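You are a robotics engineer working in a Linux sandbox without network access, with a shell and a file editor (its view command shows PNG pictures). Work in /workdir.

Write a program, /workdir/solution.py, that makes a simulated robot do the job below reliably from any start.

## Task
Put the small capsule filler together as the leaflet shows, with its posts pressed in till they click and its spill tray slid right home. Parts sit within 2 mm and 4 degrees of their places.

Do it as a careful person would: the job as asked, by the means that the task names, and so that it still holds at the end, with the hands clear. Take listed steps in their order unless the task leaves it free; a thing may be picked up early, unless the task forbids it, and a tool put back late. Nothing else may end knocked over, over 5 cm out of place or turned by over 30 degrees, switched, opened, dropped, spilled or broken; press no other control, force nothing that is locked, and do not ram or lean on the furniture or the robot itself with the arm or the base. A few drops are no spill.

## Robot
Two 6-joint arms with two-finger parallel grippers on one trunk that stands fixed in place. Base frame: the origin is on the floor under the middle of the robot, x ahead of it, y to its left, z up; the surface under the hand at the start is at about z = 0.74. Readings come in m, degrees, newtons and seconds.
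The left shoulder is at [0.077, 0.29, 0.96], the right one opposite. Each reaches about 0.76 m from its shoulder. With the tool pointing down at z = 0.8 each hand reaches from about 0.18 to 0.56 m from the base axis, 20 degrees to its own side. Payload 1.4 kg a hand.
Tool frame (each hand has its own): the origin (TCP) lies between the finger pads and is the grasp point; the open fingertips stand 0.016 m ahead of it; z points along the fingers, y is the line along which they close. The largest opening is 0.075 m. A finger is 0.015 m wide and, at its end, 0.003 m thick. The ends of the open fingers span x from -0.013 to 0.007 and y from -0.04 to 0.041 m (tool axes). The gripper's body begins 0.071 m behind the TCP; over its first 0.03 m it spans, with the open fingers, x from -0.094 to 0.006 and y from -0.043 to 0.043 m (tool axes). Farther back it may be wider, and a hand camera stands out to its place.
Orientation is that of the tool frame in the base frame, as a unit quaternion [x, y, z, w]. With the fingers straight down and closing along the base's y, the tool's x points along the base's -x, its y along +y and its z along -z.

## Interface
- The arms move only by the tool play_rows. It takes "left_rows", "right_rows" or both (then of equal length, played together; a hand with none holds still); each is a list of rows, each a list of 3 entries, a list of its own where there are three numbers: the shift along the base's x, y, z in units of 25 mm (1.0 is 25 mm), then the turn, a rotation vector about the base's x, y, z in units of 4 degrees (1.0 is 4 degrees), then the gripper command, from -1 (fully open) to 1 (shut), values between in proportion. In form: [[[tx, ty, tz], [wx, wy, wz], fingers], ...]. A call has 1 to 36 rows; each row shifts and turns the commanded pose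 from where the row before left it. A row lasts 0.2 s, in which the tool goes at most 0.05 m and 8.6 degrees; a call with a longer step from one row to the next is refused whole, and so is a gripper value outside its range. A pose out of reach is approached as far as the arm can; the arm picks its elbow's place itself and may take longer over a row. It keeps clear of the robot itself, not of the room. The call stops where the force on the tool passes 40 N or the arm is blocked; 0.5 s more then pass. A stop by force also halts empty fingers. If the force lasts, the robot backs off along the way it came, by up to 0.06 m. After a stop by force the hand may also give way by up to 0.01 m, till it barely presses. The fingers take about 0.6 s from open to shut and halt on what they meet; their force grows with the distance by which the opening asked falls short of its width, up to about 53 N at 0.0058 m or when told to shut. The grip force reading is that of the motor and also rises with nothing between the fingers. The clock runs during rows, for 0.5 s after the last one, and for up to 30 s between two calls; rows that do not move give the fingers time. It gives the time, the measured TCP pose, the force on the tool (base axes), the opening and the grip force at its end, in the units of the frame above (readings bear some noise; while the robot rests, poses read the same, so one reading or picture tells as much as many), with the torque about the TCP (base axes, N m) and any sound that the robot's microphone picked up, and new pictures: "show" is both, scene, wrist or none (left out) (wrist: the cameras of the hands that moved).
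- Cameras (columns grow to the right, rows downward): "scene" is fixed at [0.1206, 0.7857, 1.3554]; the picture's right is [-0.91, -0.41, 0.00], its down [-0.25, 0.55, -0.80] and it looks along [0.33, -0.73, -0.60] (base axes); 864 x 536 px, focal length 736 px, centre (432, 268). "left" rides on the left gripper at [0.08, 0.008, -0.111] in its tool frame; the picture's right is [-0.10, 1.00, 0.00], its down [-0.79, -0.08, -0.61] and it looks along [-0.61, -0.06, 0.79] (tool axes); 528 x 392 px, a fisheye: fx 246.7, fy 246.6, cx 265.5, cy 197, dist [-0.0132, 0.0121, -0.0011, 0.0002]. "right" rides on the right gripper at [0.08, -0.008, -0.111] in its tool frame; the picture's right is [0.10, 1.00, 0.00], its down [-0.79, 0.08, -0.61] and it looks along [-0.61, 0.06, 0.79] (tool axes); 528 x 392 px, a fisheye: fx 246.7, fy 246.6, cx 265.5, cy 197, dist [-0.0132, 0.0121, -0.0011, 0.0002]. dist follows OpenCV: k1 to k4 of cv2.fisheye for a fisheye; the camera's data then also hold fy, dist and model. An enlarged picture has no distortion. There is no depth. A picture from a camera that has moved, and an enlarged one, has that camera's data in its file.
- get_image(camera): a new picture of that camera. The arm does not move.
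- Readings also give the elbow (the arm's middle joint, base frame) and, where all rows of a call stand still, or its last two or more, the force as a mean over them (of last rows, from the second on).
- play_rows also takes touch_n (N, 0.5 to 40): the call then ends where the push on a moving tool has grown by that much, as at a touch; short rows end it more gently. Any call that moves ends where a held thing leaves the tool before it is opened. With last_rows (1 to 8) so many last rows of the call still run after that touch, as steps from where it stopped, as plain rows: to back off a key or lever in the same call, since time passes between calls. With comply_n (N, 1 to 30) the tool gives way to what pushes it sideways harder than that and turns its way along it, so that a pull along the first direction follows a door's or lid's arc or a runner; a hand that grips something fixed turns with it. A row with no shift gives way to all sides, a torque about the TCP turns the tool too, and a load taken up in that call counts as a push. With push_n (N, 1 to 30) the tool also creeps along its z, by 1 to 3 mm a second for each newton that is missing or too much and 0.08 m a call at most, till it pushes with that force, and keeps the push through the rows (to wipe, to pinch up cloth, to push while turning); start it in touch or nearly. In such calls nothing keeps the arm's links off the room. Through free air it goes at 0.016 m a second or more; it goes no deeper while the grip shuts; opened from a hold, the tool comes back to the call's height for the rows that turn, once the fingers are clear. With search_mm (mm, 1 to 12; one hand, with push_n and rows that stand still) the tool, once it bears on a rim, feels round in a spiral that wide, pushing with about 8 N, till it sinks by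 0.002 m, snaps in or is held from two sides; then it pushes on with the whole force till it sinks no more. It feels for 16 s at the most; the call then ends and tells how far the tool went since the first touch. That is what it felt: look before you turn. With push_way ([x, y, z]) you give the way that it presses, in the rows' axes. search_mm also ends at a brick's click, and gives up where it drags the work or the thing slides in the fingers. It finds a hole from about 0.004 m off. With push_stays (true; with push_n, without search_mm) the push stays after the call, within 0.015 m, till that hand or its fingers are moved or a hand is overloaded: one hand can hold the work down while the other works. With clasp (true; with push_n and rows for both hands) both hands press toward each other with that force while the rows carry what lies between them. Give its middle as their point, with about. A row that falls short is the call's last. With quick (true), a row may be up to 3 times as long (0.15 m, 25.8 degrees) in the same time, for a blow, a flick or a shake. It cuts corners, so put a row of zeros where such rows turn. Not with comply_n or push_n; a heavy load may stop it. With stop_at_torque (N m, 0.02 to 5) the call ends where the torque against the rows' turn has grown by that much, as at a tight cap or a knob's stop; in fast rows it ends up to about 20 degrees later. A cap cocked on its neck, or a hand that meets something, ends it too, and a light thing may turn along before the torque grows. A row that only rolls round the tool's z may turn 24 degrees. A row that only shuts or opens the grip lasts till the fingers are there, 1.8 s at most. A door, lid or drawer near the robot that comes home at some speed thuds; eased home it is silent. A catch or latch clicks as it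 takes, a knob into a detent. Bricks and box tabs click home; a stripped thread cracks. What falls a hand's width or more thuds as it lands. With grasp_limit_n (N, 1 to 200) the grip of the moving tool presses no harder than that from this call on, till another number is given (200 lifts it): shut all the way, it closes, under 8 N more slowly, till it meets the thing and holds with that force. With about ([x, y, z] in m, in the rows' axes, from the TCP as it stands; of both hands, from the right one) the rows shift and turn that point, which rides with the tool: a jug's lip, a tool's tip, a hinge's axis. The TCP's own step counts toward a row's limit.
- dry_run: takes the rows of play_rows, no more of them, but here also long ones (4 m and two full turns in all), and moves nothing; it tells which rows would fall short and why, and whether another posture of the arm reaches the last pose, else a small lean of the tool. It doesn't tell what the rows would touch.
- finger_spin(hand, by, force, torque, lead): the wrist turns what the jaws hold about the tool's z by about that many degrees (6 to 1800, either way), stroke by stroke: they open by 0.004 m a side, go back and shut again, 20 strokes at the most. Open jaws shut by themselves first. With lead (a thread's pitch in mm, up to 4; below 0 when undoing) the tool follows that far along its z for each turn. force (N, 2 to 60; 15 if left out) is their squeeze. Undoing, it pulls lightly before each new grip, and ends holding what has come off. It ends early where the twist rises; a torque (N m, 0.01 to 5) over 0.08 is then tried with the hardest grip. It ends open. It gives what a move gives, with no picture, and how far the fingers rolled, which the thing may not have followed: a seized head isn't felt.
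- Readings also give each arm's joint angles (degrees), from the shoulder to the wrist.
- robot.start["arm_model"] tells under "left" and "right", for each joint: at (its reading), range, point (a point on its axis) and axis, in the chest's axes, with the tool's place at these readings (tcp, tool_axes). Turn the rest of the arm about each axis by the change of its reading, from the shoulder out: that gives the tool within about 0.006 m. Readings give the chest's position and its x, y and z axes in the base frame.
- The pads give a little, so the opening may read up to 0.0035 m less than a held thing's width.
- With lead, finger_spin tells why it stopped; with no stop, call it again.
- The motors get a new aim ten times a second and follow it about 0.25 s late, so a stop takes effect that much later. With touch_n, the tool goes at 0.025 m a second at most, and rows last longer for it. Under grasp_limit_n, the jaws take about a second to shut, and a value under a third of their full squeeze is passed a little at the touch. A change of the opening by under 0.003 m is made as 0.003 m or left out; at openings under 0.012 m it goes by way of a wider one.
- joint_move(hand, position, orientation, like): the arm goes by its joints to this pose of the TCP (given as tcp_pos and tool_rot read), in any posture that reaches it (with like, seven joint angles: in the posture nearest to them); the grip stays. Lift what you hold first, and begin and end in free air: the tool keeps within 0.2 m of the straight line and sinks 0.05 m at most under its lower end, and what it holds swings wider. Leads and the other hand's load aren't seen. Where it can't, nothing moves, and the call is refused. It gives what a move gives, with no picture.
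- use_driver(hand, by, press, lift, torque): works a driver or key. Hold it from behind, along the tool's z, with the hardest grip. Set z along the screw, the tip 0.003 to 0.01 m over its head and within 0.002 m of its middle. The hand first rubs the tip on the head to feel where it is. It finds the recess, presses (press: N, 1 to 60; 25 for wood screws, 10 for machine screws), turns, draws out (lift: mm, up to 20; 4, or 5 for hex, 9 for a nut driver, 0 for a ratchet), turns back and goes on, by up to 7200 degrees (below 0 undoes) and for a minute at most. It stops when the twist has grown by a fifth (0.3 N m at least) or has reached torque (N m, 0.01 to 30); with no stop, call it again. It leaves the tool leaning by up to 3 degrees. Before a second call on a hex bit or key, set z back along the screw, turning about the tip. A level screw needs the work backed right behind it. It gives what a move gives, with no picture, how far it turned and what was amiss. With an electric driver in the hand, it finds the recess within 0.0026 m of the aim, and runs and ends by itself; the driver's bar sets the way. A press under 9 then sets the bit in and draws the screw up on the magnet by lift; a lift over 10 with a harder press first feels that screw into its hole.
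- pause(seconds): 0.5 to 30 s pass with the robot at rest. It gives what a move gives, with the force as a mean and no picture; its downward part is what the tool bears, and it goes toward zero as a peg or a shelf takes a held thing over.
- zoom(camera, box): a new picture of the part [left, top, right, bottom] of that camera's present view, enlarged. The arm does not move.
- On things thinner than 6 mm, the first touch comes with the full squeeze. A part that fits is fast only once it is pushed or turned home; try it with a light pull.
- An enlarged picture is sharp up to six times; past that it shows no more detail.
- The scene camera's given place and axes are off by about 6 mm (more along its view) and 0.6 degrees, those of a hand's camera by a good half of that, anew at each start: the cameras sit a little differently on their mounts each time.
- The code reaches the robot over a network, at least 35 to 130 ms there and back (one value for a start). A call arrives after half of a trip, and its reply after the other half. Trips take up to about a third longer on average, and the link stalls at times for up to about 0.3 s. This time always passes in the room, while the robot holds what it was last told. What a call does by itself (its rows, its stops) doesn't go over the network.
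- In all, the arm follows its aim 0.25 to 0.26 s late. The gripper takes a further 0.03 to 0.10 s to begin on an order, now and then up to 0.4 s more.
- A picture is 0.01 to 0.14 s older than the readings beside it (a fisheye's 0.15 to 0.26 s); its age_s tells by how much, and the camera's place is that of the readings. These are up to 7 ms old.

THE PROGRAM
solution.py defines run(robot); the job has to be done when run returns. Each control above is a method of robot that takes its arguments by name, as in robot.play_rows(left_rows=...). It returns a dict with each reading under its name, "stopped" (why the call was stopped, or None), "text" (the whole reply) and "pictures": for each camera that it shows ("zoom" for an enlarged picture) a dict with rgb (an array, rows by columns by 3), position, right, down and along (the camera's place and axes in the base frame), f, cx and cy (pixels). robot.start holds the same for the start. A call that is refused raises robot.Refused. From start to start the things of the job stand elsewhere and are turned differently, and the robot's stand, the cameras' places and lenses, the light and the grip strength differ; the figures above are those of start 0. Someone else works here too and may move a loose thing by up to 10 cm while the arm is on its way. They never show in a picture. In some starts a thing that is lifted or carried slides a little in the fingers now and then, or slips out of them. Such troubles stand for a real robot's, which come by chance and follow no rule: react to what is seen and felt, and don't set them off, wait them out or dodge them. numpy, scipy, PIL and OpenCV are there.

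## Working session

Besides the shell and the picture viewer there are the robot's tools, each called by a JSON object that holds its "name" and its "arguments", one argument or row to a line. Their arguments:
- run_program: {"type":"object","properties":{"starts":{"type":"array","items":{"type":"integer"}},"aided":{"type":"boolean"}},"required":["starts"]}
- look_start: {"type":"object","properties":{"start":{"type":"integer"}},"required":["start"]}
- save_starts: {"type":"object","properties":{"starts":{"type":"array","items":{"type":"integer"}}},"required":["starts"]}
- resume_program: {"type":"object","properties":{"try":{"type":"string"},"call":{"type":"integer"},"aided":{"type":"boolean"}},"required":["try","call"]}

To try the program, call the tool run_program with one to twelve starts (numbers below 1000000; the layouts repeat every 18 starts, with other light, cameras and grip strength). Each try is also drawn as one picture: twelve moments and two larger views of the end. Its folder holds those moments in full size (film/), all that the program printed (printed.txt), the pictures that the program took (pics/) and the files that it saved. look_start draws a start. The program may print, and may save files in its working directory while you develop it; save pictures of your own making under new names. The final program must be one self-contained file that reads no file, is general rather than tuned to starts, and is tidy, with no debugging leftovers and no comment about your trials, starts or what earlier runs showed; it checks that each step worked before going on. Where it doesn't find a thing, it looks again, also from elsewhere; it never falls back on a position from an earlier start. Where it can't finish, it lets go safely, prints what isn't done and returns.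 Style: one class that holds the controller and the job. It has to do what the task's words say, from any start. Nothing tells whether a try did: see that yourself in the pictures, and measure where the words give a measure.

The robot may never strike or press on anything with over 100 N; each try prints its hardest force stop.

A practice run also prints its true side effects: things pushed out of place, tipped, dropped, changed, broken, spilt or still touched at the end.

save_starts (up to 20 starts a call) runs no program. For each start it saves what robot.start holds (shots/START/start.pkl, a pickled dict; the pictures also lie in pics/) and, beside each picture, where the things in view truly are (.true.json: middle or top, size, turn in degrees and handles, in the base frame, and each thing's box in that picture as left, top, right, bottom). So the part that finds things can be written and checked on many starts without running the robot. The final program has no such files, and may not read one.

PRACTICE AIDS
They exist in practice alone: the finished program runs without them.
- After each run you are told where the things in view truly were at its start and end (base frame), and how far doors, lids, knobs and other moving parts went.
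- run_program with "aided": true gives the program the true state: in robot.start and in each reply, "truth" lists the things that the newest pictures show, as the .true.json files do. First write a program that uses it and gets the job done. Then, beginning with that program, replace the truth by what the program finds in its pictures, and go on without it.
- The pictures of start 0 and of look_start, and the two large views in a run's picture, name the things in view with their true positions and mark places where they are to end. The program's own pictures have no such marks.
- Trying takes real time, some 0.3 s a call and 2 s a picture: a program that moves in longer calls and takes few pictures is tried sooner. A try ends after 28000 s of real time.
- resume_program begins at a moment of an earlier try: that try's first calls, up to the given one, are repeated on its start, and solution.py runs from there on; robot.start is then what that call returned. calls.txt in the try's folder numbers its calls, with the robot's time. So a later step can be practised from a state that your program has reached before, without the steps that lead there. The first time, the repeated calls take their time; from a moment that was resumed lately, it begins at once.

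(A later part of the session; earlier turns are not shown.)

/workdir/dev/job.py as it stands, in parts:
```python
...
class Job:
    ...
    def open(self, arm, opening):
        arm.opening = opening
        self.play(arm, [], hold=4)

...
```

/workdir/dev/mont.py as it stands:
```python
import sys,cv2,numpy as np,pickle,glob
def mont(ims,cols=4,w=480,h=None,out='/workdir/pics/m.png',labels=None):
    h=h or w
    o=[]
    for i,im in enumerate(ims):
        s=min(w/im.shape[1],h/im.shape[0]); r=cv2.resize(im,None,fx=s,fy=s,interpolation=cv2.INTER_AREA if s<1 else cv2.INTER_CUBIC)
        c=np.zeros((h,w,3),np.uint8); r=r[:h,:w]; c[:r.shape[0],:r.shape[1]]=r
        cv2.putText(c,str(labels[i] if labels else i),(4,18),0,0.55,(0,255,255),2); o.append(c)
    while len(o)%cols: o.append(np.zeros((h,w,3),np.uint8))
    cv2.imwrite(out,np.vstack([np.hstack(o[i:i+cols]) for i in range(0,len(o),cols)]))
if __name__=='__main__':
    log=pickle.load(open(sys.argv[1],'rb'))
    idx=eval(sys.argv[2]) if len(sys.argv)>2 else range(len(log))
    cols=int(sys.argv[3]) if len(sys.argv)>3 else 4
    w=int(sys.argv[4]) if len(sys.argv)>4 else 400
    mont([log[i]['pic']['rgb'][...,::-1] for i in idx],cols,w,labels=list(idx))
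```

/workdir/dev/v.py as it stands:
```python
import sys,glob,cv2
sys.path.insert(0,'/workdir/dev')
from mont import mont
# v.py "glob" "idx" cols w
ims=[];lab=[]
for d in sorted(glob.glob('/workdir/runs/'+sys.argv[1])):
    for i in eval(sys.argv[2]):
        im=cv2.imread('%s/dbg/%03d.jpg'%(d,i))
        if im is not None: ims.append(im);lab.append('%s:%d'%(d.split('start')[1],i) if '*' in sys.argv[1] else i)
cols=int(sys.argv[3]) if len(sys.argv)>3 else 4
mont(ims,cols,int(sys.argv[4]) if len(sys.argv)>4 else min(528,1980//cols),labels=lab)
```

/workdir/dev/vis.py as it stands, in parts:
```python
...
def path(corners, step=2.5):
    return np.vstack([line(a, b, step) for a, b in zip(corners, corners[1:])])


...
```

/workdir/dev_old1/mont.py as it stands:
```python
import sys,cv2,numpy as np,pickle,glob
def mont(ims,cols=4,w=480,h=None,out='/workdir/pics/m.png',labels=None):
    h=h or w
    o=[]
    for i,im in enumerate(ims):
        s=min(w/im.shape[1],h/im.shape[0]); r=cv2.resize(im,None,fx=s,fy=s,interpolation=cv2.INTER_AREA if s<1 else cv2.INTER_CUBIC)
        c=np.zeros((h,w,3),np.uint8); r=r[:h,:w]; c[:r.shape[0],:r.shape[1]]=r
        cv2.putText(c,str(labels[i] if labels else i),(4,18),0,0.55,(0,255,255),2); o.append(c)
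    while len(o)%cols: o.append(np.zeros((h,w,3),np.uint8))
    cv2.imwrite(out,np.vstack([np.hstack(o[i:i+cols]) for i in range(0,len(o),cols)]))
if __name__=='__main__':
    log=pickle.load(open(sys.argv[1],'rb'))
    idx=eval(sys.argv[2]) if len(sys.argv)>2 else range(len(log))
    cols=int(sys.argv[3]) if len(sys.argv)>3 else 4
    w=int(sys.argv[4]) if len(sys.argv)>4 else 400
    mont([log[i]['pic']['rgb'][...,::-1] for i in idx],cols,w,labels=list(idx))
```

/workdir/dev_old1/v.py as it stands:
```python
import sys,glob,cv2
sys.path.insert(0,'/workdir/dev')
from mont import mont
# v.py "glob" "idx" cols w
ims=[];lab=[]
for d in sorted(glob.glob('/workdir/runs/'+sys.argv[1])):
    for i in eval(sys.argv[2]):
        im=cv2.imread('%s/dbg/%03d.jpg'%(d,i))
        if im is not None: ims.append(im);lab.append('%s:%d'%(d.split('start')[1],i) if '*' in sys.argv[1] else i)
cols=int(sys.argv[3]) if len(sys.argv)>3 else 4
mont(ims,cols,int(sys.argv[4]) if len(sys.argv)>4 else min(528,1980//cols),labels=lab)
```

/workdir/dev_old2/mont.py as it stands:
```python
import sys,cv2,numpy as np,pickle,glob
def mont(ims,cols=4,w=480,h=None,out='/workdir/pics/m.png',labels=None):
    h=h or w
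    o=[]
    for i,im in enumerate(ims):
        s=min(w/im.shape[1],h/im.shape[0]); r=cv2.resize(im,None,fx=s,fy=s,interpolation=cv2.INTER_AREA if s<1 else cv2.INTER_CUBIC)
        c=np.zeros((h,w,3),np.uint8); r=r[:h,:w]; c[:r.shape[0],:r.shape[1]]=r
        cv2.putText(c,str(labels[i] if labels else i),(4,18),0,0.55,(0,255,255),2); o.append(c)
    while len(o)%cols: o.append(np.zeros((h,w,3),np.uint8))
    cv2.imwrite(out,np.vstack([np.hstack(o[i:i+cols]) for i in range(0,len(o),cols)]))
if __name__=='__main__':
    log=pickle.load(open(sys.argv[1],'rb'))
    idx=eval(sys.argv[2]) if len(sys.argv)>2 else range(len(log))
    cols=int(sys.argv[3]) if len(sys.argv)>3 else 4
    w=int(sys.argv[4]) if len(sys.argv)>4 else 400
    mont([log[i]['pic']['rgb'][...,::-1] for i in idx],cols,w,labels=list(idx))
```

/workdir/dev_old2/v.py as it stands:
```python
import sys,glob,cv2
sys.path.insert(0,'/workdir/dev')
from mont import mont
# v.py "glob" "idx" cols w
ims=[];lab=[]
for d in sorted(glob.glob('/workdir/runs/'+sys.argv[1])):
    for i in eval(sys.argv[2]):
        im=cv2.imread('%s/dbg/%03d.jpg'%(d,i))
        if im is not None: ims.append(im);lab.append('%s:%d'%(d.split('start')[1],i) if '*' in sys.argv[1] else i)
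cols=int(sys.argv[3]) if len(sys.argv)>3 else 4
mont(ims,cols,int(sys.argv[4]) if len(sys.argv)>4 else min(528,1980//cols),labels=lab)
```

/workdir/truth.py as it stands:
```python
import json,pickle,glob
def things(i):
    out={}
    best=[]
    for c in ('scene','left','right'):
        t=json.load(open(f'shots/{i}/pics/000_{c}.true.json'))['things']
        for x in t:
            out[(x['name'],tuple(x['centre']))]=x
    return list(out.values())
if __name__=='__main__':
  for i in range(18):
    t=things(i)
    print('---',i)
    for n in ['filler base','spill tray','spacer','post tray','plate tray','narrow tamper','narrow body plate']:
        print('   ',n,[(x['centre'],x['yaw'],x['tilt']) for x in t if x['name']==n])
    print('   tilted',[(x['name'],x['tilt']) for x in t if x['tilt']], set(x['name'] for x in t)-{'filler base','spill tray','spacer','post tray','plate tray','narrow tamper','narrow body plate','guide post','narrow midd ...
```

```bash
cd /workdir; grep -nE "#[0-9]+ (lying )?spacer" runs/029_start10/log.txt | cut -c1-130 | head -60
```

```text
34:[51] #22 spacer 0.60 0.60 0.54 0.53 0.45 (336.4 456.3 744.3 yaw 0.0 tilt 0.1) 107 f460 x-19..550 y-112..529
35:[51] #23 lying spacer 0.57 0.54 0.46 0.44 0.40 (335.3 463.8 748.5 yaw 115.6 tilt 89.9) 109 f460 x-19..550 y-112..529
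37:[53] #25 spacer 0.35 0.32 0.29 0.29 0.28 (458.6 426.4 742.5 yaw -0.2 tilt 0.5) 107 f461 x-21..551 y-120..529
38:[53] #26 lying spacer 0.36 0.33 0.30 0.28 0.26 (467.3 379.7 753.0 yaw 70.5 tilt 89.8) 110 f461 x-21..551 y-120..529
40:[55] #28 spacer 0.30 0.30 0.30 0.27 0.26 (466.2 260.8 743.6 yaw 0.0 tilt 0.2) 107 f459 x-19..550 y-113..529
41:[55] #29 lying spacer 0.34 0.32 0.30 0.20 0.19 (472.1 312.9 750.0 yaw -175.7 tilt 89.8) 109 f459 x-19..550 y-113..529
43:[57] #31 spacer 0.57 0.56 0.44 0.44 0.44 (340.7 250.0 743.7 yaw -0.0 tilt 0.3) 107 f461 x-20..548 y-111..529
44:[57] #32 lying spacer 0.49 0.47 0.44 0.42 0.38 (341.1 256.8 750.7 yaw 90.8 tilt 89.7) 114 f461 x-20..548 y-111..529
256:[240] #106 spacer 0.69 0.69 0.69 (339.7 257.8 743.8 yaw 0.2 tilt 0.7) 107 f1674 x4..529 y2..531
257:[242] #107 spacer 0.71 0.71 0.71 (339.5 257.8 743.8 yaw 0.2 tilt 0.8) 110 f1969 x42..490 y26..506
288:[268] #117 spacer 0.74 0.74 0.74 (334.2 458.8 744.8 yaw 0.1 tilt 1.0) 107 f1732 x6..531 y6..529
289:[270] #118 spacer 0.64 0.64 0.64 (334.5 457.9 744.6 yaw 0.2 tilt 1.2) 110 f1969 x53..482 y39..498
319:[294] #128 spacer 0.76 0.76 0.76 (294.8 464.0 745.5 yaw 0.2 tilt 1.0) 107 f1735 x1..527 y11..526
320:[296] #129 spacer 0.63 0.63 0.63 (295.2 463.6 745.2 yaw 0.3 tilt 1.1) 111 f1969 x48..486 y37..498
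352:[324] #139 spacer 0.18 0.14 0.13 0.13 0.12 (237.0 459.4 744.2 yaw -0.0 tilt 0.2) 106 f480 x21..509 y-5..528
353:[324] #140 lying spacer 0.32 0.32 0.32 0.31 0.31 (333.4 491.0 751.2 yaw 87.8 tilt 90.0) 109 f480 x21..509 y-5..528
354:[326] #141 spacer 0.20 0.19 0.13 0.11 0.11 (308.6 476.4 744.2 yaw -0.0 tilt 0.2) 107 f487 x17..512 y-13..528
355:[326] #142 lying spacer 0.37 0.32 0.32 0.31 0.30 (314.0 491.0 751.1 yaw -91.6 tilt 89.9) 89 f487 x17..512 y-13..528
356:[328] #143 spacer 0.17 0.15 0.07 0.06 0.05 (423.3 489.3 744.3 yaw 0.0 tilt 0.4) 107 f485 x15..512 y-22..527
357:[328] #144 lying spacer 0.20 0.12 0.12 0.12 0.12 (335.9 495.2 750.5 yaw -92.4 tilt 90.0) 96 f485 x15..512 y-22..527
358:[330] #145 spacer 0.17 0.14 0.13 0.13 0.13 (243.6 468.1 743.6 yaw -0.1 tilt 0.1) 79 f486 x17..512 y-19..528
359:[330] #146 lying spacer 0.17 0.13 0.12 0.12 0.11 (254.3 481.9 750.8 yaw -85.5 tilt 89.9) 94 f486 x17..512 y-19..528
360:[332] #147 spacer 0.17 0.12 0.10 0.10 0.07 (233.4 470.9 744.6 yaw 0.2 tilt 0.6) 107 f488 x14..513 y-21..528
361:[332] #148 lying spacer 0.15 0.10 0.09 0.09 0.08 (135.6 567.0 750.0 yaw 0.8 tilt 89.9) 109 f488 x14..513 y-21..528
362:[334] #149 spacer 0.13 0.12 0.12 0.07 0.05 (238.2 452.5 744.2 yaw -0.1 tilt 0.4) 107 f518 x-19..549 y-145..527
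363:[334] #150 lying spacer 0.16 0.10 0.09 0.09 0.09 (160.9 409.7 751.2 yaw -99.2 tilt 89.9) 109 f518 x-19..549 y-145..527
364:[336] #151 spacer 0.17 0.15 0.13 0.12 0.11 (236.7 459.7 744.2 yaw -0.0 tilt 0.4) 106 f489 x13..514 y-25..529
365:[336] #152 lying spacer 0.32 0.31 0.30 0.30 0.30 (367.3 494.0 751.1 yaw -89.9 tilt 89.9) 110 f489 x13..514 y-25..529
366:[338] #153 spacer 0.23 0.23 0.23 0.16 0.14 (321.6 183.8 743.1 yaw 0.3 tilt 0.1) 107 f493 x11..519 y-36..529
367:[338] #154 lying spacer 0.33 0.30 0.24 0.21 0.21 (321.1 184.3 750.3 yaw 123.4 tilt 89.9) 111 f493 x11..519 y-36..529
368:[340] #155 spacer 0.24 0.23 0.19 0.15 0.15 (455.4 433.2 744.1 yaw -0.0 tilt 0.1) 106 f488 x14..513 y-25..528
369:[340] #156 lying spacer 0.41 0.40 0.40 0.38 0.37 (446.7 440.2 751.5 yaw 141.7 tilt 89.7) 109 f488 x14..513 y-25..528
370:[342] #157 spacer 0.28 0.26 0.25 0.22 0.21 (592.3 300.1 742.9 yaw 0.2 tilt 0.1) 88 f479 x17..510 y-13..527
371:[342] #158 lying spacer 0.59 0.50 0.49 0.47 0.46 (588.2 303.8 751.2 yaw 87.4 tilt 89.9) 109 f479 x17..510 y-13..527
372:[344] #159 spacer 0.50 0.49 0.49 0.30 0.26 (326.5 173.9 742.4 yaw -0.1 tilt 0.2) 107 f495 x10..518 y-38..528
373:[344] #160 lying spacer 0.41 0.27 0.26 0.25 0.22 (327.4 180.6 749.9 yaw 82.8 tilt 89.9) 110 f495 x10..518 y-38..528
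374:[346] #161 spacer 0.21 0.21 0.18 0.18 0.18 (590.4 175.8 743.6 yaw -0.0 tilt 0.1) 108 f487 x14..512 y-17..528
375:[346] #162 lying spacer 0.26 0.25 0.24 0.24 0.24 (602.8 190.8 752.4 yaw 0.9 tilt 89.9) 112 f487 x14..512 y-17..528
376:[348] #163 spacer 0.16 0.15 0.15 0.14 0.13 (355.6 -52.1 744.4 yaw 0.0 tilt 0.1) 102 f497 x5..522 y-54..527
377:[348] #164 lying spacer 0.28 0.28 0.26 0.25 0.22 (363.8 -70.4 751.7 yaw 43.8 tilt 89.7) 110 f497 x5..522 y-54..527
378:[350] #165 spacer 0.27 0.21 0.20 0.20 0.19 (419.5 57.0 744.5 yaw -0.1 tilt 0.5) 41 f508 x2..527 y-26..528
379:[350] #166 lying spacer 0.38 0.38 0.36 0.33 0.32 (607.1 -15.4 750.4 yaw 75.3 tilt 89.3) 103 f508 x2..527 y-26..528
380:[353] #167 spacer 0.16 0.15 0.14 0.13 0.12 (338.0 -62.7 744.2 yaw 0.0 tilt 0.2) 107 f492 x9..521 y-44..527
381:[353] #168 lying spacer 0.35 0.30 0.28 0.17 0.13 (394.2 -84.0 751.0 yaw 118.2 tilt 89.9) 56 f492 x9..521 y-44..527
382:[355] #169 spacer 0.18 0.16 0.14 0.12 0.10 (429.7 -86.4 745.0 yaw -0.0 tilt 0.1) 106 f514 x-2..531 y-47..527
383:[355] #170 lying spacer 0.21 0.20 0.19 0.19 0.19 (368.7 -98.8 751.1 yaw -70.3 tilt 89.9) 51 f514 x-2..531 y-47..527
384:[357] #171 spacer 0.33 0.33 0.18 0.13 0.12 (337.9 -385.7 744.5 yaw 0.1 tilt 0.2) 84 f491 x12..516 y-33..528
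385:[357] #172 lying spacer 0.49 0.32 0.25 0.24 0.24 (346.5 -377.3 751.4 yaw 73.7 tilt 90.0) 39 f491 x12..516 y-33..528
386:[359] #173 spacer 0.29 0.26 0.25 0.11 (334.0 -381.6 746.9 yaw -0.1 tilt 0.4) 92 f1013 x20..508 y5..529
387:[359] #174 lying spacer 0.23 0.23 0.22 0.21 (323.7 -405.8 750.0 yaw 66.3 tilt 89.5) 84 f1013 x20..508 y5..529
388:[361] #175 spacer 0.30 0.28 0.18 0.14 0.14 (333.5 -384.0 743.7 yaw -0.0 tilt 0.6) 96 f487 x13..516 y-30..528
389:[361] #176 lying spacer 0.43 0.35 0.34 0.19 0.18 (330.7 -387.8 753.8 yaw -115.4 tilt 89.9) 112 f487 x13..516 y-30..528
390:[363] #177 spacer 0.39 0.22 0.22 0.20 0.19 (339.8 -383.6 743.9 yaw 0.0 tilt 0.3) 57 f496 x9..520 y-44..529
391:[363] #178 lying spacer 0.22 0.20 0.20 0.17 0.15 (337.8 -374.4 750.4 yaw 57.0 tilt 90.0) 93 f496 x9..520 y-44..529
392:[365] #179 spacer 0.19 0.19 0.16 0.11 0.10 (332.7 -384.2 744.4 yaw 0.1 tilt 0.1) 105 f489 x13..517 y-32..527
393:[365] #180 lying spacer 0.40 0.40 0.40 0.35 0.24 (363.1 -294.6 750.8 yaw -114.6 tilt 89.4) 109 f489 x13..517 y-32..527
394:[367] #181 spacer 0.28 0.23 0.20 0.18 0.18 (331.5 -385.0 743.8 yaw -0.2 tilt 0.3) 106 f491 x11..518 y-30..528
395:[367] #182 lying spacer 0.29 0.19 0.18 0.18 0.16 (333.3 -390.3 751.5 yaw -115.8 tilt 89.0) 109 f491 x11..518 y-30..528
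396:[369] #183 spacer 0.25 0.12 0.12 0.12 0.12 (338.9 -385.4 744.8 yaw 0.0 tilt 0.1) 84 f491 x8..522 y-46..528
397:[369] #184 lying spacer 0.34 0.20 0.19 0.19 0.19 (361.5 -292.8 750.9 yaw -113.8 tilt 89.2) 110 f491 x8..522 y-46..528
```

```bash
cd /workdir; sed -i 's/or t\[.tilt.\]>3/or 3<t["tilt"]<177/' dev/debug.py; python3 dev/v.py "029_start10" "[22,31,153,159,160,158,172,156]" 4; grep -nE "#[0-9]+ spacer.*\((32|33)[0-9.]+ 1[678]" runs/029_start10/log.txt | cut -c1-130 | head -20
```

```text
366:[338] #153 spacer 0.23 0.23 0.23 0.16 0.14 (321.6 183.8 743.1 yaw 0.3 tilt 0.1) 107 f493 x11..519 y-36..529
372:[344] #159 spacer 0.50 0.49 0.49 0.30 0.26 (326.5 173.9 742.4 yaw -0.1 tilt 0.2) 107 f495 x10..518 y-38..528
416:[390] #203 spacer 0.48 0.48 0.41 0.27 0.24 (326.6 174.5 743.0 yaw 0.1 tilt 0.3) 107 f495 x6..521 y-48..528
420:[394] #207 spacer 0.48 0.48 0.35 0.30 0.30 (326.8 173.2 743.5 yaw 0.2 tilt 0.4) 105 f487 x15..513 y-22..528
422:[396] #209 spacer 0.48 0.32 0.26 0.23 0.20 (327.0 172.8 742.2 yaw 0.1 tilt 0.1) 106 f494 x11..517 y-25..528
424:[398] #211 spacer 0.48 0.48 0.29 0.29 0.22 (327.6 174.6 742.0 yaw -0.0 tilt 0.4) 106 f491 x14..516 y-17..527
428:[402] #215 spacer 0.45 0.43 0.34 0.32 0.24 (326.6 175.3 741.9 yaw -0.9 tilt 0.6) 107 f487 x16..512 y-11..528
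432:[406] #219 spacer 0.49 0.32 0.30 0.23 0.16 (327.3 175.1 742.8 yaw 0.1 tilt 0.2) 107 f494 x12..519 y-37..527
440:[414] #227 spacer 0.43 0.23 0.22 0.16 0.16 (326.2 176.9 742.3 yaw -0.1 tilt 0.5) 107 f486 x14..512 y-21..528
461:[438] #247 spacer 0.49 0.48 0.30 0.30 0.30 (326.5 173.6 743.1 yaw -0.1 tilt 0.3) 106 f489 x12..517 y-36..527
463:[440] #249 spacer 0.50 0.49 0.30 0.25 0.21 (326.9 172.6 742.4 yaw 1.6 tilt 0.1) 107 f496 x8..521 y-35..528
465:[442] #251 spacer 0.47 0.47 0.46 0.30 0.29 (327.5 174.5 743.0 yaw -0.5 tilt 0.4) 107 f492 x12..517 y-21..527
469:[446] #255 spacer 0.43 0.43 0.30 0.29 0.29 (326.9 175.3 742.4 yaw 0.2 tilt 0.5) 107 f487 x16..512 y-14..527
473:[450] #259 spacer 0.50 0.50 0.33 0.27 0.19 (327.0 175.1 743.1 yaw 0.3 tilt 0.3) 107 f494 x8..521 y-44..527
481:[458] #267 spacer 0.44 0.24 0.21 0.16 0.15 (325.9 176.8 741.8 yaw -0.4 tilt 0.2) 107 f488 x14..512 y-24..527
502:[482] #287 spacer 0.49 0.48 0.37 0.31 0.29 (326.5 173.1 743.4 yaw 0.2 tilt 0.4) 106 f491 x11..519 y-39..529
504:[484] #289 spacer 0.50 0.49 0.32 0.24 0.23 (326.9 173.2 742.8 yaw 1.5 tilt 0.2) 107 f494 x9..521 y-37..527
506:[486] #291 spacer 0.49 0.48 0.48 0.32 0.26 (327.5 174.3 741.8 yaw -0.7 tilt 0.4) 107 f492 x11..514 y-21..527
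510:[490] #295 spacer 0.46 0.46 0.44 0.31 0.22 (326.2 175.7 742.1 yaw 1.4 tilt 0.5) 107 f491 x11..516 y-28..527
514:[494] #299 spacer 0.51 0.40 0.31 0.31 0.21 (327.2 174.8 742.7 yaw 0.1 tilt 0.4) 107 f493 x11..518 y-35..528
```

View /workdir/pics/m.png

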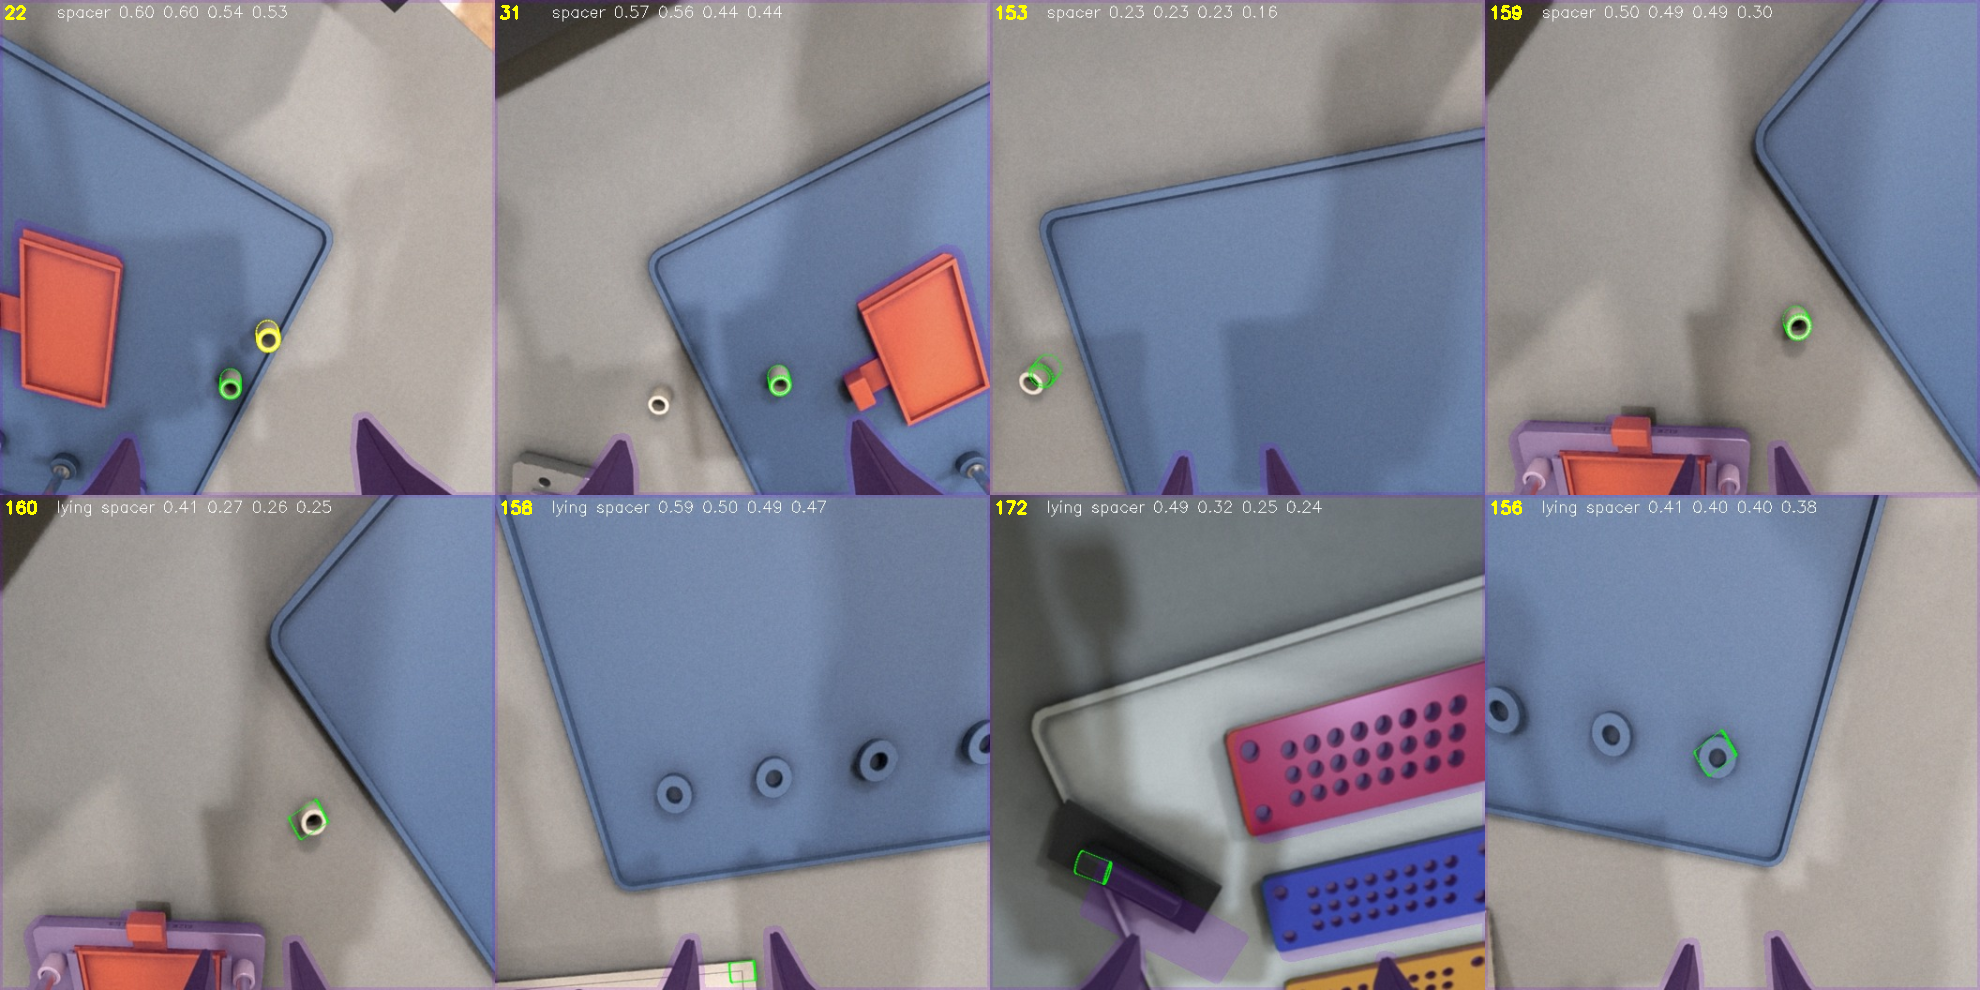

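```bash
cd /workdir; cat > dev/t12.py <<'E'
import re,glob,sys,numpy as np
sys.path.insert(0,'/workdir'); import os; os.chdir('/workdir')
from truth import things
out={}
for d in sorted(sum([glob.glob('runs/%s_start*'%r) for r in sys.argv[1:]],[])):
    n=int(d.split('start')[1]); T=[t for t in things(n%18) if t['name']=='spacer']
    for l in open(d+'/log.txt'):
        m=re.match(r'\[\d+\] #(\d+) (lying spacer|spacer) ([\d. ]+) \((\S+) (\S+) (\S+) yaw (\S+) tilt \S+\) (\d+) f(\d+)',l)
        if not m: continue
        k=m[2]; s=float(m[3].split()[0]); p=np.array([float(m[4]),float(m[5])]); f=int(m[9])
        t=min(T,key=lambda t:np.hypot(*(np.array(t['centre'][:2])*1000-p))); e=np.hypot(*(np.array(t['centre'][:2])*1000-p))
        kind='other' if e>28 else 'true' if (t['tilt']>45)==(k!='spacer') else 'wrongpose'
        if kind=='true': kind+=' table' if t['centre'][2]<.7505 else ' tray'
        out.setdefault((k,'far' if f<700 else 'close' if f<1300 else 'hover',kind),[]).append((s,'%d:%s'%(n,m[1])))
for k,v in sorted(out.items()):
    v.sort(reverse=not k[2].startswith('true')); print(k,len(v),' '.join('%.2f(%s)'%x for x in v[:9]))
E
python3 dev/t12.py 027 029
```

```text
('lying spacer', 'close', 'other') 17 0.50(10:361) 0.49(10:302) 0.45(10:206) 0.31(10:784) 0.30(10:848) 0.26(10:726) 0.25(10:830) 0.23(10:174) 0.19(10:664)
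('lying spacer', 'close', 'true table') 5 0.59(17:147) 0.64(11:140) 0.71(16:142) 0.72(9:148) 0.78(17:134)
('lying spacer', 'far', 'other') 346 0.62(10:329) 0.60(10:522) 0.59(10:874) 0.59(10:158) 0.58(10:578) 0.58(10:466) 0.57(10:634) 0.57(10:410) 0.56(10:854)
('lying spacer', 'far', 'true table') 5 0.52(16:29) 0.52(17:26) 0.54(11:29) 0.54(9:26) 0.59(17:29)
('lying spacer', 'far', 'wrongpose') 51 0.59(11:23) 0.57(17:23) 0.57(10:23) 0.54(2:23) 0.49(10:32) 0.48(9:23) 0.48(2:29) 0.47(3:138) 0.47(1:32)
('lying spacer', 'hover', 'other') 2 0.35(10:303) 0.33(10:362)
('lying spacer', 'hover', 'true table') 10 0.65(16:144) 0.66(16:143) 0.67(17:149) 0.68(11:142) 0.69(11:141) 0.70(17:136) 0.71(17:135) 0.71(17:148) 0.73(9:149)
('spacer', 'close', 'other') 17 0.41(10:301) 0.33(10:360) 0.33(10:205) 0.29(10:173) 0.23(10:847) 0.22(10:783) 0.22(10:719) 0.22(10:663) 0.22(10:607)
('spacer', 'close', 'wrongpose') 5 0.27(9:147) 0.26(11:139) 0.25(17:133) 0.21(16:141) 0.19(17:146)
('spacer', 'far', 'other') 313 0.42(10:709) 0.41(10:669) 0.40(10:557) 0.39(10:853) 0.39(10:789) 0.39(10:613) 0.39(10:597) 0.39(10:501) 0.39(10:429)
('spacer', 'far', 'true table') 55 0.23(10:153) 0.23(10:473) 0.23(10:585) 0.25(10:641) 0.26(10:417) 0.26(10:529) 0.34(10:817) 0.37(10:881) 0.40(10:697)
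('spacer', 'far', 'true tray') 33 0.14(10:703) 0.19(3:152) 0.20(10:141) 0.24(2:31) 0.26(3:22) 0.32(16:22) 0.47(11:25) 0.49(3:133) 0.50(3:25)
('spacer', 'far', 'wrongpose') 1 0.34(11:28)
('spacer', 'hover', 'true table') 3 0.54(17:112) 0.58(17:111) 0.60(17:110)
('spacer', 'hover', 'true tray') 55 0.63(10:129) 0.64(10:118) 0.64(3:112) 0.65(3:140) 0.67(2:118) 0.67(2:129) 0.68(16:108) 0.68(3:139) 0.69(10:106)
```

```bash
cd /workdir; grep -n -B12 -A22 "^\[415\] TROUBLE" runs/029_start9/log.txt | cut -c1-150;  grep -n -B6 -A12 "^\[464\] TROUBLE" runs/029_start9/log.txt | cut -c1-150
```

```text
438-[404] grip yellow plate 6.23 0 8
439-[406] #175 yellow plate 0.72 0.72 0.48 (474.3 -336.5 742.2 yaw 89.3 tilt 0.6) 431 f467 x79..450 y4..528
440-[408] #176 yellow plate 0.72 0.72 0.72 (474.0 -336.2 739.6 yaw 89.4 tilt 0.5) 431 f509 x84..441 y2..529
441-[409] trim 0 [-2.67 -0.2 ]
442-[410] trim 1 [-1.85 -0.43]
443-[411] trim 2 [ 0.35 -0.13]
444-[411] at grip [ 0.76 -0.16  0.86 -0.09 -0.37 -0.33]
445-[412] gap 53.2 54
446-[414] #177 held yellow plate 0.64 (476.5 -335.5 764.3 yaw 89.5 tilt 0.7) 381 f461 x65..460 y5..530
447-[414] in hand [-0.87  0.04 -0.08 -0.63 -0.18 -0.09] 53.2
448-[414] bring 0.48
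449-[415] reply {'stopped': 'stopped in row 9 (right hand): the held thing left the tool; the commanded pose is now the measured one', 'stopped in row
450:[415] TROUBLE the right arm stopped: stopped in row 9 (right hand): the held thing left the tool; the commanded pose is now the measured one
451-[418] #178 assembly 0.61 (344.0 -61.2 739.0 yaw -136.1 tilt 0.7) 263 f502 x69..461 y-102..529
452-[419] #179 set yellow plate 0.71 (343.3 -61.7 776.3 yaw -136.5 tilt 0.7) 357 f502 x118..411 y-18..528
453-[421] #180 assembly 0.50 (344.3 -58.9 739.6 yaw -136.0 tilt 2.9) 475 f508 x7..521 y-69..527
454-[422] #181 set yellow plate 0.63 (344.7 -60.8 777.8 yaw -136.2 tilt 0.3) 394 f541 x1..527 y14..518
455-[424] #182 assembly 0.49 (345.0 -63.9 741.0 yaw -136.1 tilt 3.2) 352 f490 x18..508 y-103..528
456-[425] #183 set yellow plate 0.71 (343.7 -63.2 777.4 yaw -137.1 tilt 0.6) 393 f488 x34..497 y4..528
457-[427] #184 yellow plate 0.53 0.53 0.53 0.36 0.34 (446.9 -282.1 744.1 yaw 78.1 tilt 2.5) 469 f458 x-30..558 y-144..528
458-[427] grip yellow plate 2.68 180 8
459-[429] #185 yellow plate 0.76 0.76 0.76 (447.4 -281.2 743.3 yaw 78.2 tilt 2.5) 431 f480 x82..447 y4..530
460-[431] #186 yellow plate 0.74 0.74 0.74 (447.5 -279.7 742.8 yaw 78.4 tilt 2.7) 431 f511 x85..440 y5..530
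461-[432] trim 0 [-1.72  0.23]
462-[433] trim 1 [0.81 0.33]
463-[433] at grip [ 1.18  0.29  0.69  0.14 -0.34 -0.09]
464-[434] gap 52.8 54
465-[436] #187 held yellow plate 0.68 (448.2 -280.0 767.7 yaw 78.4 tilt 2.4) 379 f463 x67..461 y5..530
466-[436] in hand [ 0.11 -0.05 -0.38 -0.13 -0.08  0.03] 52.8
467-[436] bring 0.5
468-[438] #188 held yellow plate 0.63 (341.8 -61.2 833.9 yaw -136.2 tilt 3.5) 378 f465 x64..461 y2..530
469-[438] in hand [ 0.09 -0.   -0.18  0.49  0.28 -0.04] 52.8
470-[439] #189 assembly 0.54 (344.2 -61.0 740.1 yaw -136.5 tilt 1.4) 290 f433 x86..441 y4..528
471-[441] #190 held yellow plate 0.67 (341.9 -60.9 817.9 yaw -136.7 tilt 1.3) 378 f467 x62..464 y2..531
472-[441] in hand [-0.05  0.05  0.05 -0.04 -0.03  0.01] 52.8
494-[460] #198 red plate 0.71 0.71 0.71 (307.2 -332.3 742.7 yaw 89.4 tilt 0.9) 431 f503 x85..441 y5..528
495-[461] trim 0 [-2.91  0.41]
496-[462] trim 1 [-0.47  0.86]
497-[462] at grip [ 0.16  0.89  0.51 -0.03 -0.12 -0.21]
498-[463] gap 53.2 54
499-[464] reply {'stopped': 'stopped in row 7 (right hand): the held thing left the tool; the commanded pose is now the measured one', 'stopped in row
500:[464] TROUBLE the right arm stopped: stopped in row 7 (right hand): the held thing left the tool; the commanded pose is now the measured one
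501-[467] #199 red plate 0.62 0.62 0.62 0.47 0.45 (306.4 -331.9 742.9 yaw 89.4 tilt 1.3) 468 f463 x-36..564 y-164..528
502-[467] grip red plate 3.84 0 8
503-[469] #200 red plate 0.74 0.73 0.55 (308.9 -332.5 743.0 yaw 89.9 tilt 0.6) 431 f472 x78..448 y5..530
504-[471] #201 red plate 0.72 0.72 0.72 (308.9 -332.8 742.2 yaw 89.9 tilt 0.8) 431 f506 x85..440 y4..528
505-[472] trim 0 [-3.01 -1.21]
506-[473] trim 1 [-0.37 -0.31]
507-[474] at grip [-0.97 -0.04 -0.5   0.09  0.25  0.18]
508-[475] gap 53.2 54
509-[477] #202 held red plate 0.71 (310.6 -332.3 766.8 yaw 90.0 tilt 0.6) 364 f457 x60..465 y4..531
510-[477] in hand [-0.44  0.01  0.78 -0.08 -0.12 -0.03] 53.2
511-[477] bring 0.46
512-[479] #203 held red plate 0.66 (344.9 -62.1 835.5 yaw 43.9 tilt 0.4) 368 f460 x61..465 y4..531
```

```bash
cd /workdir; awk -F'[][]' '$2>=420 && $2<=492' runs/029_start11/log.txt | cut -c1-130 | grep -v trim
```

```text
[420] #182 assembly 0.44 (335.1 -21.4 734.7 yaw -134.2 tilt 1.1) 339 f491 x110..417 y4..530
[422] #183 held red plate 0.66 (332.3 -23.6 811.1 yaw 45.9 tilt 0.7) 344 f419 x81..444 y3..530
[422] in hand [ 0.04 -0.   -0.07  0.02  0.09 -0.03] 53.1
[423] #184 assembly 0.57 (335.7 -17.5 735.0 yaw -130.6 tilt 1.4) 106 f500 x109..419 y1..528
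[425] #185 held red plate 0.67 (332.2 -19.8 814.5 yaw 49.4 tilt 1.1) 344 f419 x82..444 y2..530
[425] in hand [-0.03 -0.01  0.07 -0.   -0.08  0.03] 53.1
[426] #186 assembly 0.41 (335.7 -14.7 730.6 yaw -131.2 tilt 2.2) 122 f504 x110..417 y4..528
[438] lined up 18.0 [ 1.12  0.35 28.47  0.44 -0.64  0.97]
[439] dipped 18.0 [ 0.99  0.22 26.69  0.45 -0.95  1.05]
[440] lowered 10.0 [ 0.61  0.96 26.95  0.32 -0.04  0.67]
[442] lowered 10.0 [ 1.01  0.53 26.47  0.41  0.1   0.66]
[443] #187 held red plate 0.69 (333.3 -18.3 812.1 yaw 49.5 tilt 0.5) 354 f421 x82..445 y2..531
[443] in hand [ 0.1  -0.01 -0.24 -0.01  2.06 -0.07] 53.1
[444] #188 assembly 0.25 (337.7 -13.5 731.0 yaw -129.3 tilt 2.6) 171 f503 x111..416 y4..528
[445] #189 assembly 0.61 (333.7 -23.5 738.9 yaw -134.6 tilt 0.7) 410 f367 x72..456 y-10..531
[445] STUCK [-3.79 -4.85 18.1   1.07 -0.1   4.17]
[448] #190 held red plate 0.66 (345.0 -7.1 813.1 yaw 45.7 tilt 5.1) 356 f427 x73..454 y1..530
[448] in hand [ 0.03  0.02  0.02  0.04  0.02 -0.02] 53.1
[449] #191 assembly 0.59 (334.2 -25.4 741.0 yaw -134.4 tilt 0.2) 444 f427 x100..428 y-21..529
[451] #192 held red plate 0.68 (347.9 -9.7 815.4 yaw 45.9 tilt 4.5) 354 f425 x74..452 y4..530
[451] in hand [-0.01 -0.03 -0.02  0.08  0.03  0.01] 53.1
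[452] #193 assembly 0.59 (334.5 -25.9 740.6 yaw -134.3 tilt 0.2) 420 f426 x101..427 y-21..529
[454] #194 held red plate 0.69 (347.4 -10.5 815.5 yaw 45.7 tilt 4.1) 355 f427 x73..454 y1..530
[454] in hand [ 0.    0.01  0.01  0.02 -0.03 -0.01] 53.1
[455] #195 assembly 0.53 (334.3 -25.4 740.6 yaw -134.6 tilt 0.3) 406 f426 x104..425 y-13..529
[467] lined up 18.0 [-13.46  -1.05  16.59   0.33   2.42   0.03]
[468] dipped 18.0 [-13.18  -1.51  15.37   0.35   2.22  -0.  ]
[469] lowered 10.0 [-13.07  -0.66  15.58   0.19   2.63   0.08]
[471] lowered 10.0 [-12.58  -0.97  15.01   0.09   2.42   0.15]
[472] #196 held red plate 0.71 (342.4 -16.0 810.6 yaw 45.6 tilt 2.6) 348 f427 x74..454 y1..531
[472] in hand [-0.    0.    0.03 -0.07 -0.05 -0.  ] 53.1
[473] #197 assembly 0.58 (331.9 -27.6 740.6 yaw -134.5 tilt 0.5) 543 f431 x106..420 y5..530
[473] STUCK [-15.15  -1.09  15.07   0.19   3.     0.13]
[476] #198 held red plate 0.67 (328.4 -30.1 818.4 yaw 45.6 tilt 1.2) 353 f426 x74..451 y1..530
[476] in hand [-0.    0.01 -0.07 -0.16  0.04  0.01] 53.1
[477] #199 assembly 0.78 (334.3 -25.5 740.7 yaw -134.4 tilt 0.7) 87 f505 x107..420 y2..529
[479] #200 held red plate 0.67 (333.1 -26.6 818.5 yaw 45.8 tilt 1.1) 353 f426 x74..451 y1..531
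[479] in hand [-0.05  0.01  0.06 -0.03 -0.06 -0.01] 53.1
[480] #201 assembly 0.59 (334.3 -25.5 741.8 yaw -134.7 tilt 0.9) 190 f499 x107..420 y3..530
[482] lined up 18.0 [-0.21 -0.04 18.59 -0.71 -1.53  0.55]
[483] dipped 18.0 [-0.1   0.05 15.4  -0.76 -1.74  0.5 ]
[484] lowered 10.0 [-1.59 -0.52 10.62  0.15  0.05  0.2 ]
[485] #202 held red plate 0.70 (333.1 -24.7 807.4 yaw 45.5 tilt 1.0) 353 f426 x74..452 y2..530
[485] in hand [ 0.04 -0.   -0.05 -0.04  0.04 -0.  ] 53.1
[486] #203 assembly 0.48 (333.7 -24.6 741.5 yaw -134.5 tilt 0.5) 246 f466 x106..423 y2..529
[487] lowered 1 [ 0.79  0.36  0.91  0.02 -0.32  0.27]
[490] #204 assembly 0.53 (333.4 -24.4 741.4 yaw -134.2 tilt 1.1) 195 f446 x92..432 y4..529
[491] #205 set red plate 0.73 (333.2 -24.9 796.0 yaw -134.2 tilt 0.3) 366 f510 x103..422 y2..528
[491] lies [ 1.14  0.95 -0.42 -0.96  0.51  0.  ]
[491] saved step12
[491] cpu 77 real 574 sim 858
[491] grip tamper 0.27 180 8
```

```bash
cd /workdir; grep -E "assembly|grip (red|yellow|blue)" runs/029_start11/log.txt | tail -32 | cut -c1-130; python3 dev/v.py "029_start11" "[178,182,184,186,189,197,199,201]" 4
```

```text
[342] #149 assembly 0.57 (333.4 -23.7 739.5 yaw -134.4 tilt 1.0) 1065 f572 x67..459 y1..529
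[346] #150 assembly 0.58 (333.7 -23.8 739.6 yaw -134.4 tilt 1.0) 941 f578 x57..471 y1..528
[349] #152 assembly 0.47 (332.9 -24.1 740.1 yaw -134.2 tilt 0.2) 838 f467 x0..526 y69..463
[350] grip blue plate 3.26 0 8
[363] #158 assembly 0.46 (333.6 -24.7 740.9 yaw -134.4 tilt 1.0) 325 f429 x81..444 y2..529
[366] #160 assembly 0.44 (334.6 -25.8 740.5 yaw -134.5 tilt 1.1) 367 f472 x101..425 y5..529
[373] #162 assembly 0.58 (334.4 -25.9 739.7 yaw -134.5 tilt 1.3) 308 f459 x97..430 y3..529
[377] #163 assembly 0.56 (333.6 -24.5 741.2 yaw -134.0 tilt 0.3) 314 f421 x82..445 y2..531
[378] grip yellow plate 5.43 0 8
[390] #169 assembly 0.58 (333.5 -24.7 741.1 yaw -134.5 tilt 0.1) 294 f415 x81..444 y0..530
[393] #171 assembly 0.60 (334.1 -25.5 740.5 yaw -134.7 tilt 0.3) 285 f467 x100..426 y4..529
[399] #173 assembly 0.61 (334.5 -25.6 740.9 yaw -134.6 tilt 0.5) 339 f448 x95..430 y4..530
[403] #174 assembly 0.56 (333.7 -24.4 741.2 yaw -134.0 tilt 0.2) 281 f412 x81..443 y3..530
[404] grip red plate 2.3 0 0
[417] #180 assembly 0.71 (337.1 -23.3 738.1 yaw -133.8 tilt 1.1) 123 f446 x92..436 y2..530
[420] #182 assembly 0.44 (335.1 -21.4 734.7 yaw -134.2 tilt 1.1) 339 f491 x110..417 y4..530
[423] #184 assembly 0.57 (335.7 -17.5 735.0 yaw -130.6 tilt 1.4) 106 f500 x109..419 y1..528
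[426] #186 assembly 0.41 (335.7 -14.7 730.6 yaw -131.2 tilt 2.2) 122 f504 x110..417 y4..528
[444] #188 assembly 0.25 (337.7 -13.5 731.0 yaw -129.3 tilt 2.6) 171 f503 x111..416 y4..528
[445] #189 assembly 0.61 (333.7 -23.5 738.9 yaw -134.6 tilt 0.7) 410 f367 x72..456 y-10..531
[449] #191 assembly 0.59 (334.2 -25.4 741.0 yaw -134.4 tilt 0.2) 444 f427 x100..428 y-21..529
[452] #193 assembly 0.59 (334.5 -25.9 740.6 yaw -134.3 tilt 0.2) 420 f426 x101..427 y-21..529
[455] #195 assembly 0.53 (334.3 -25.4 740.6 yaw -134.6 tilt 0.3) 406 f426 x104..425 y-13..529
[473] #197 assembly 0.58 (331.9 -27.6 740.6 yaw -134.5 tilt 0.5) 543 f431 x106..420 y5..530
[477] #199 assembly 0.78 (334.3 -25.5 740.7 yaw -134.4 tilt 0.7) 87 f505 x107..420 y2..529
[480] #201 assembly 0.59 (334.3 -25.5 741.8 yaw -134.7 tilt 0.9) 190 f499 x107..420 y3..530
[486] #203 assembly 0.48 (333.7 -24.6 741.5 yaw -134.5 tilt 0.5) 246 f466 x106..423 y2..529
[490] #204 assembly 0.53 (333.4 -24.4 741.4 yaw -134.2 tilt 1.1) 195 f446 x92..432 y4..529
[504] #210 assembly 0.54 (333.5 -24.4 740.7 yaw -134.1 tilt 0.2) 710 f429 x79..445 y-1..530
[507] #212 assembly 0.54 (334.3 -25.6 741.6 yaw -134.3 tilt 0.3) 669 f478 x105..421 y6..529
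[513] #214 assembly 0.51 (334.1 -25.3 741.3 yaw -134.3 tilt 0.4) 721 f460 x100..426 y3..528
[517] #215 assembly 0.52 (333.8 -24.5 741.2 yaw -134.0 tilt 0.3) 558 f445 x84..442 y-14..530
```

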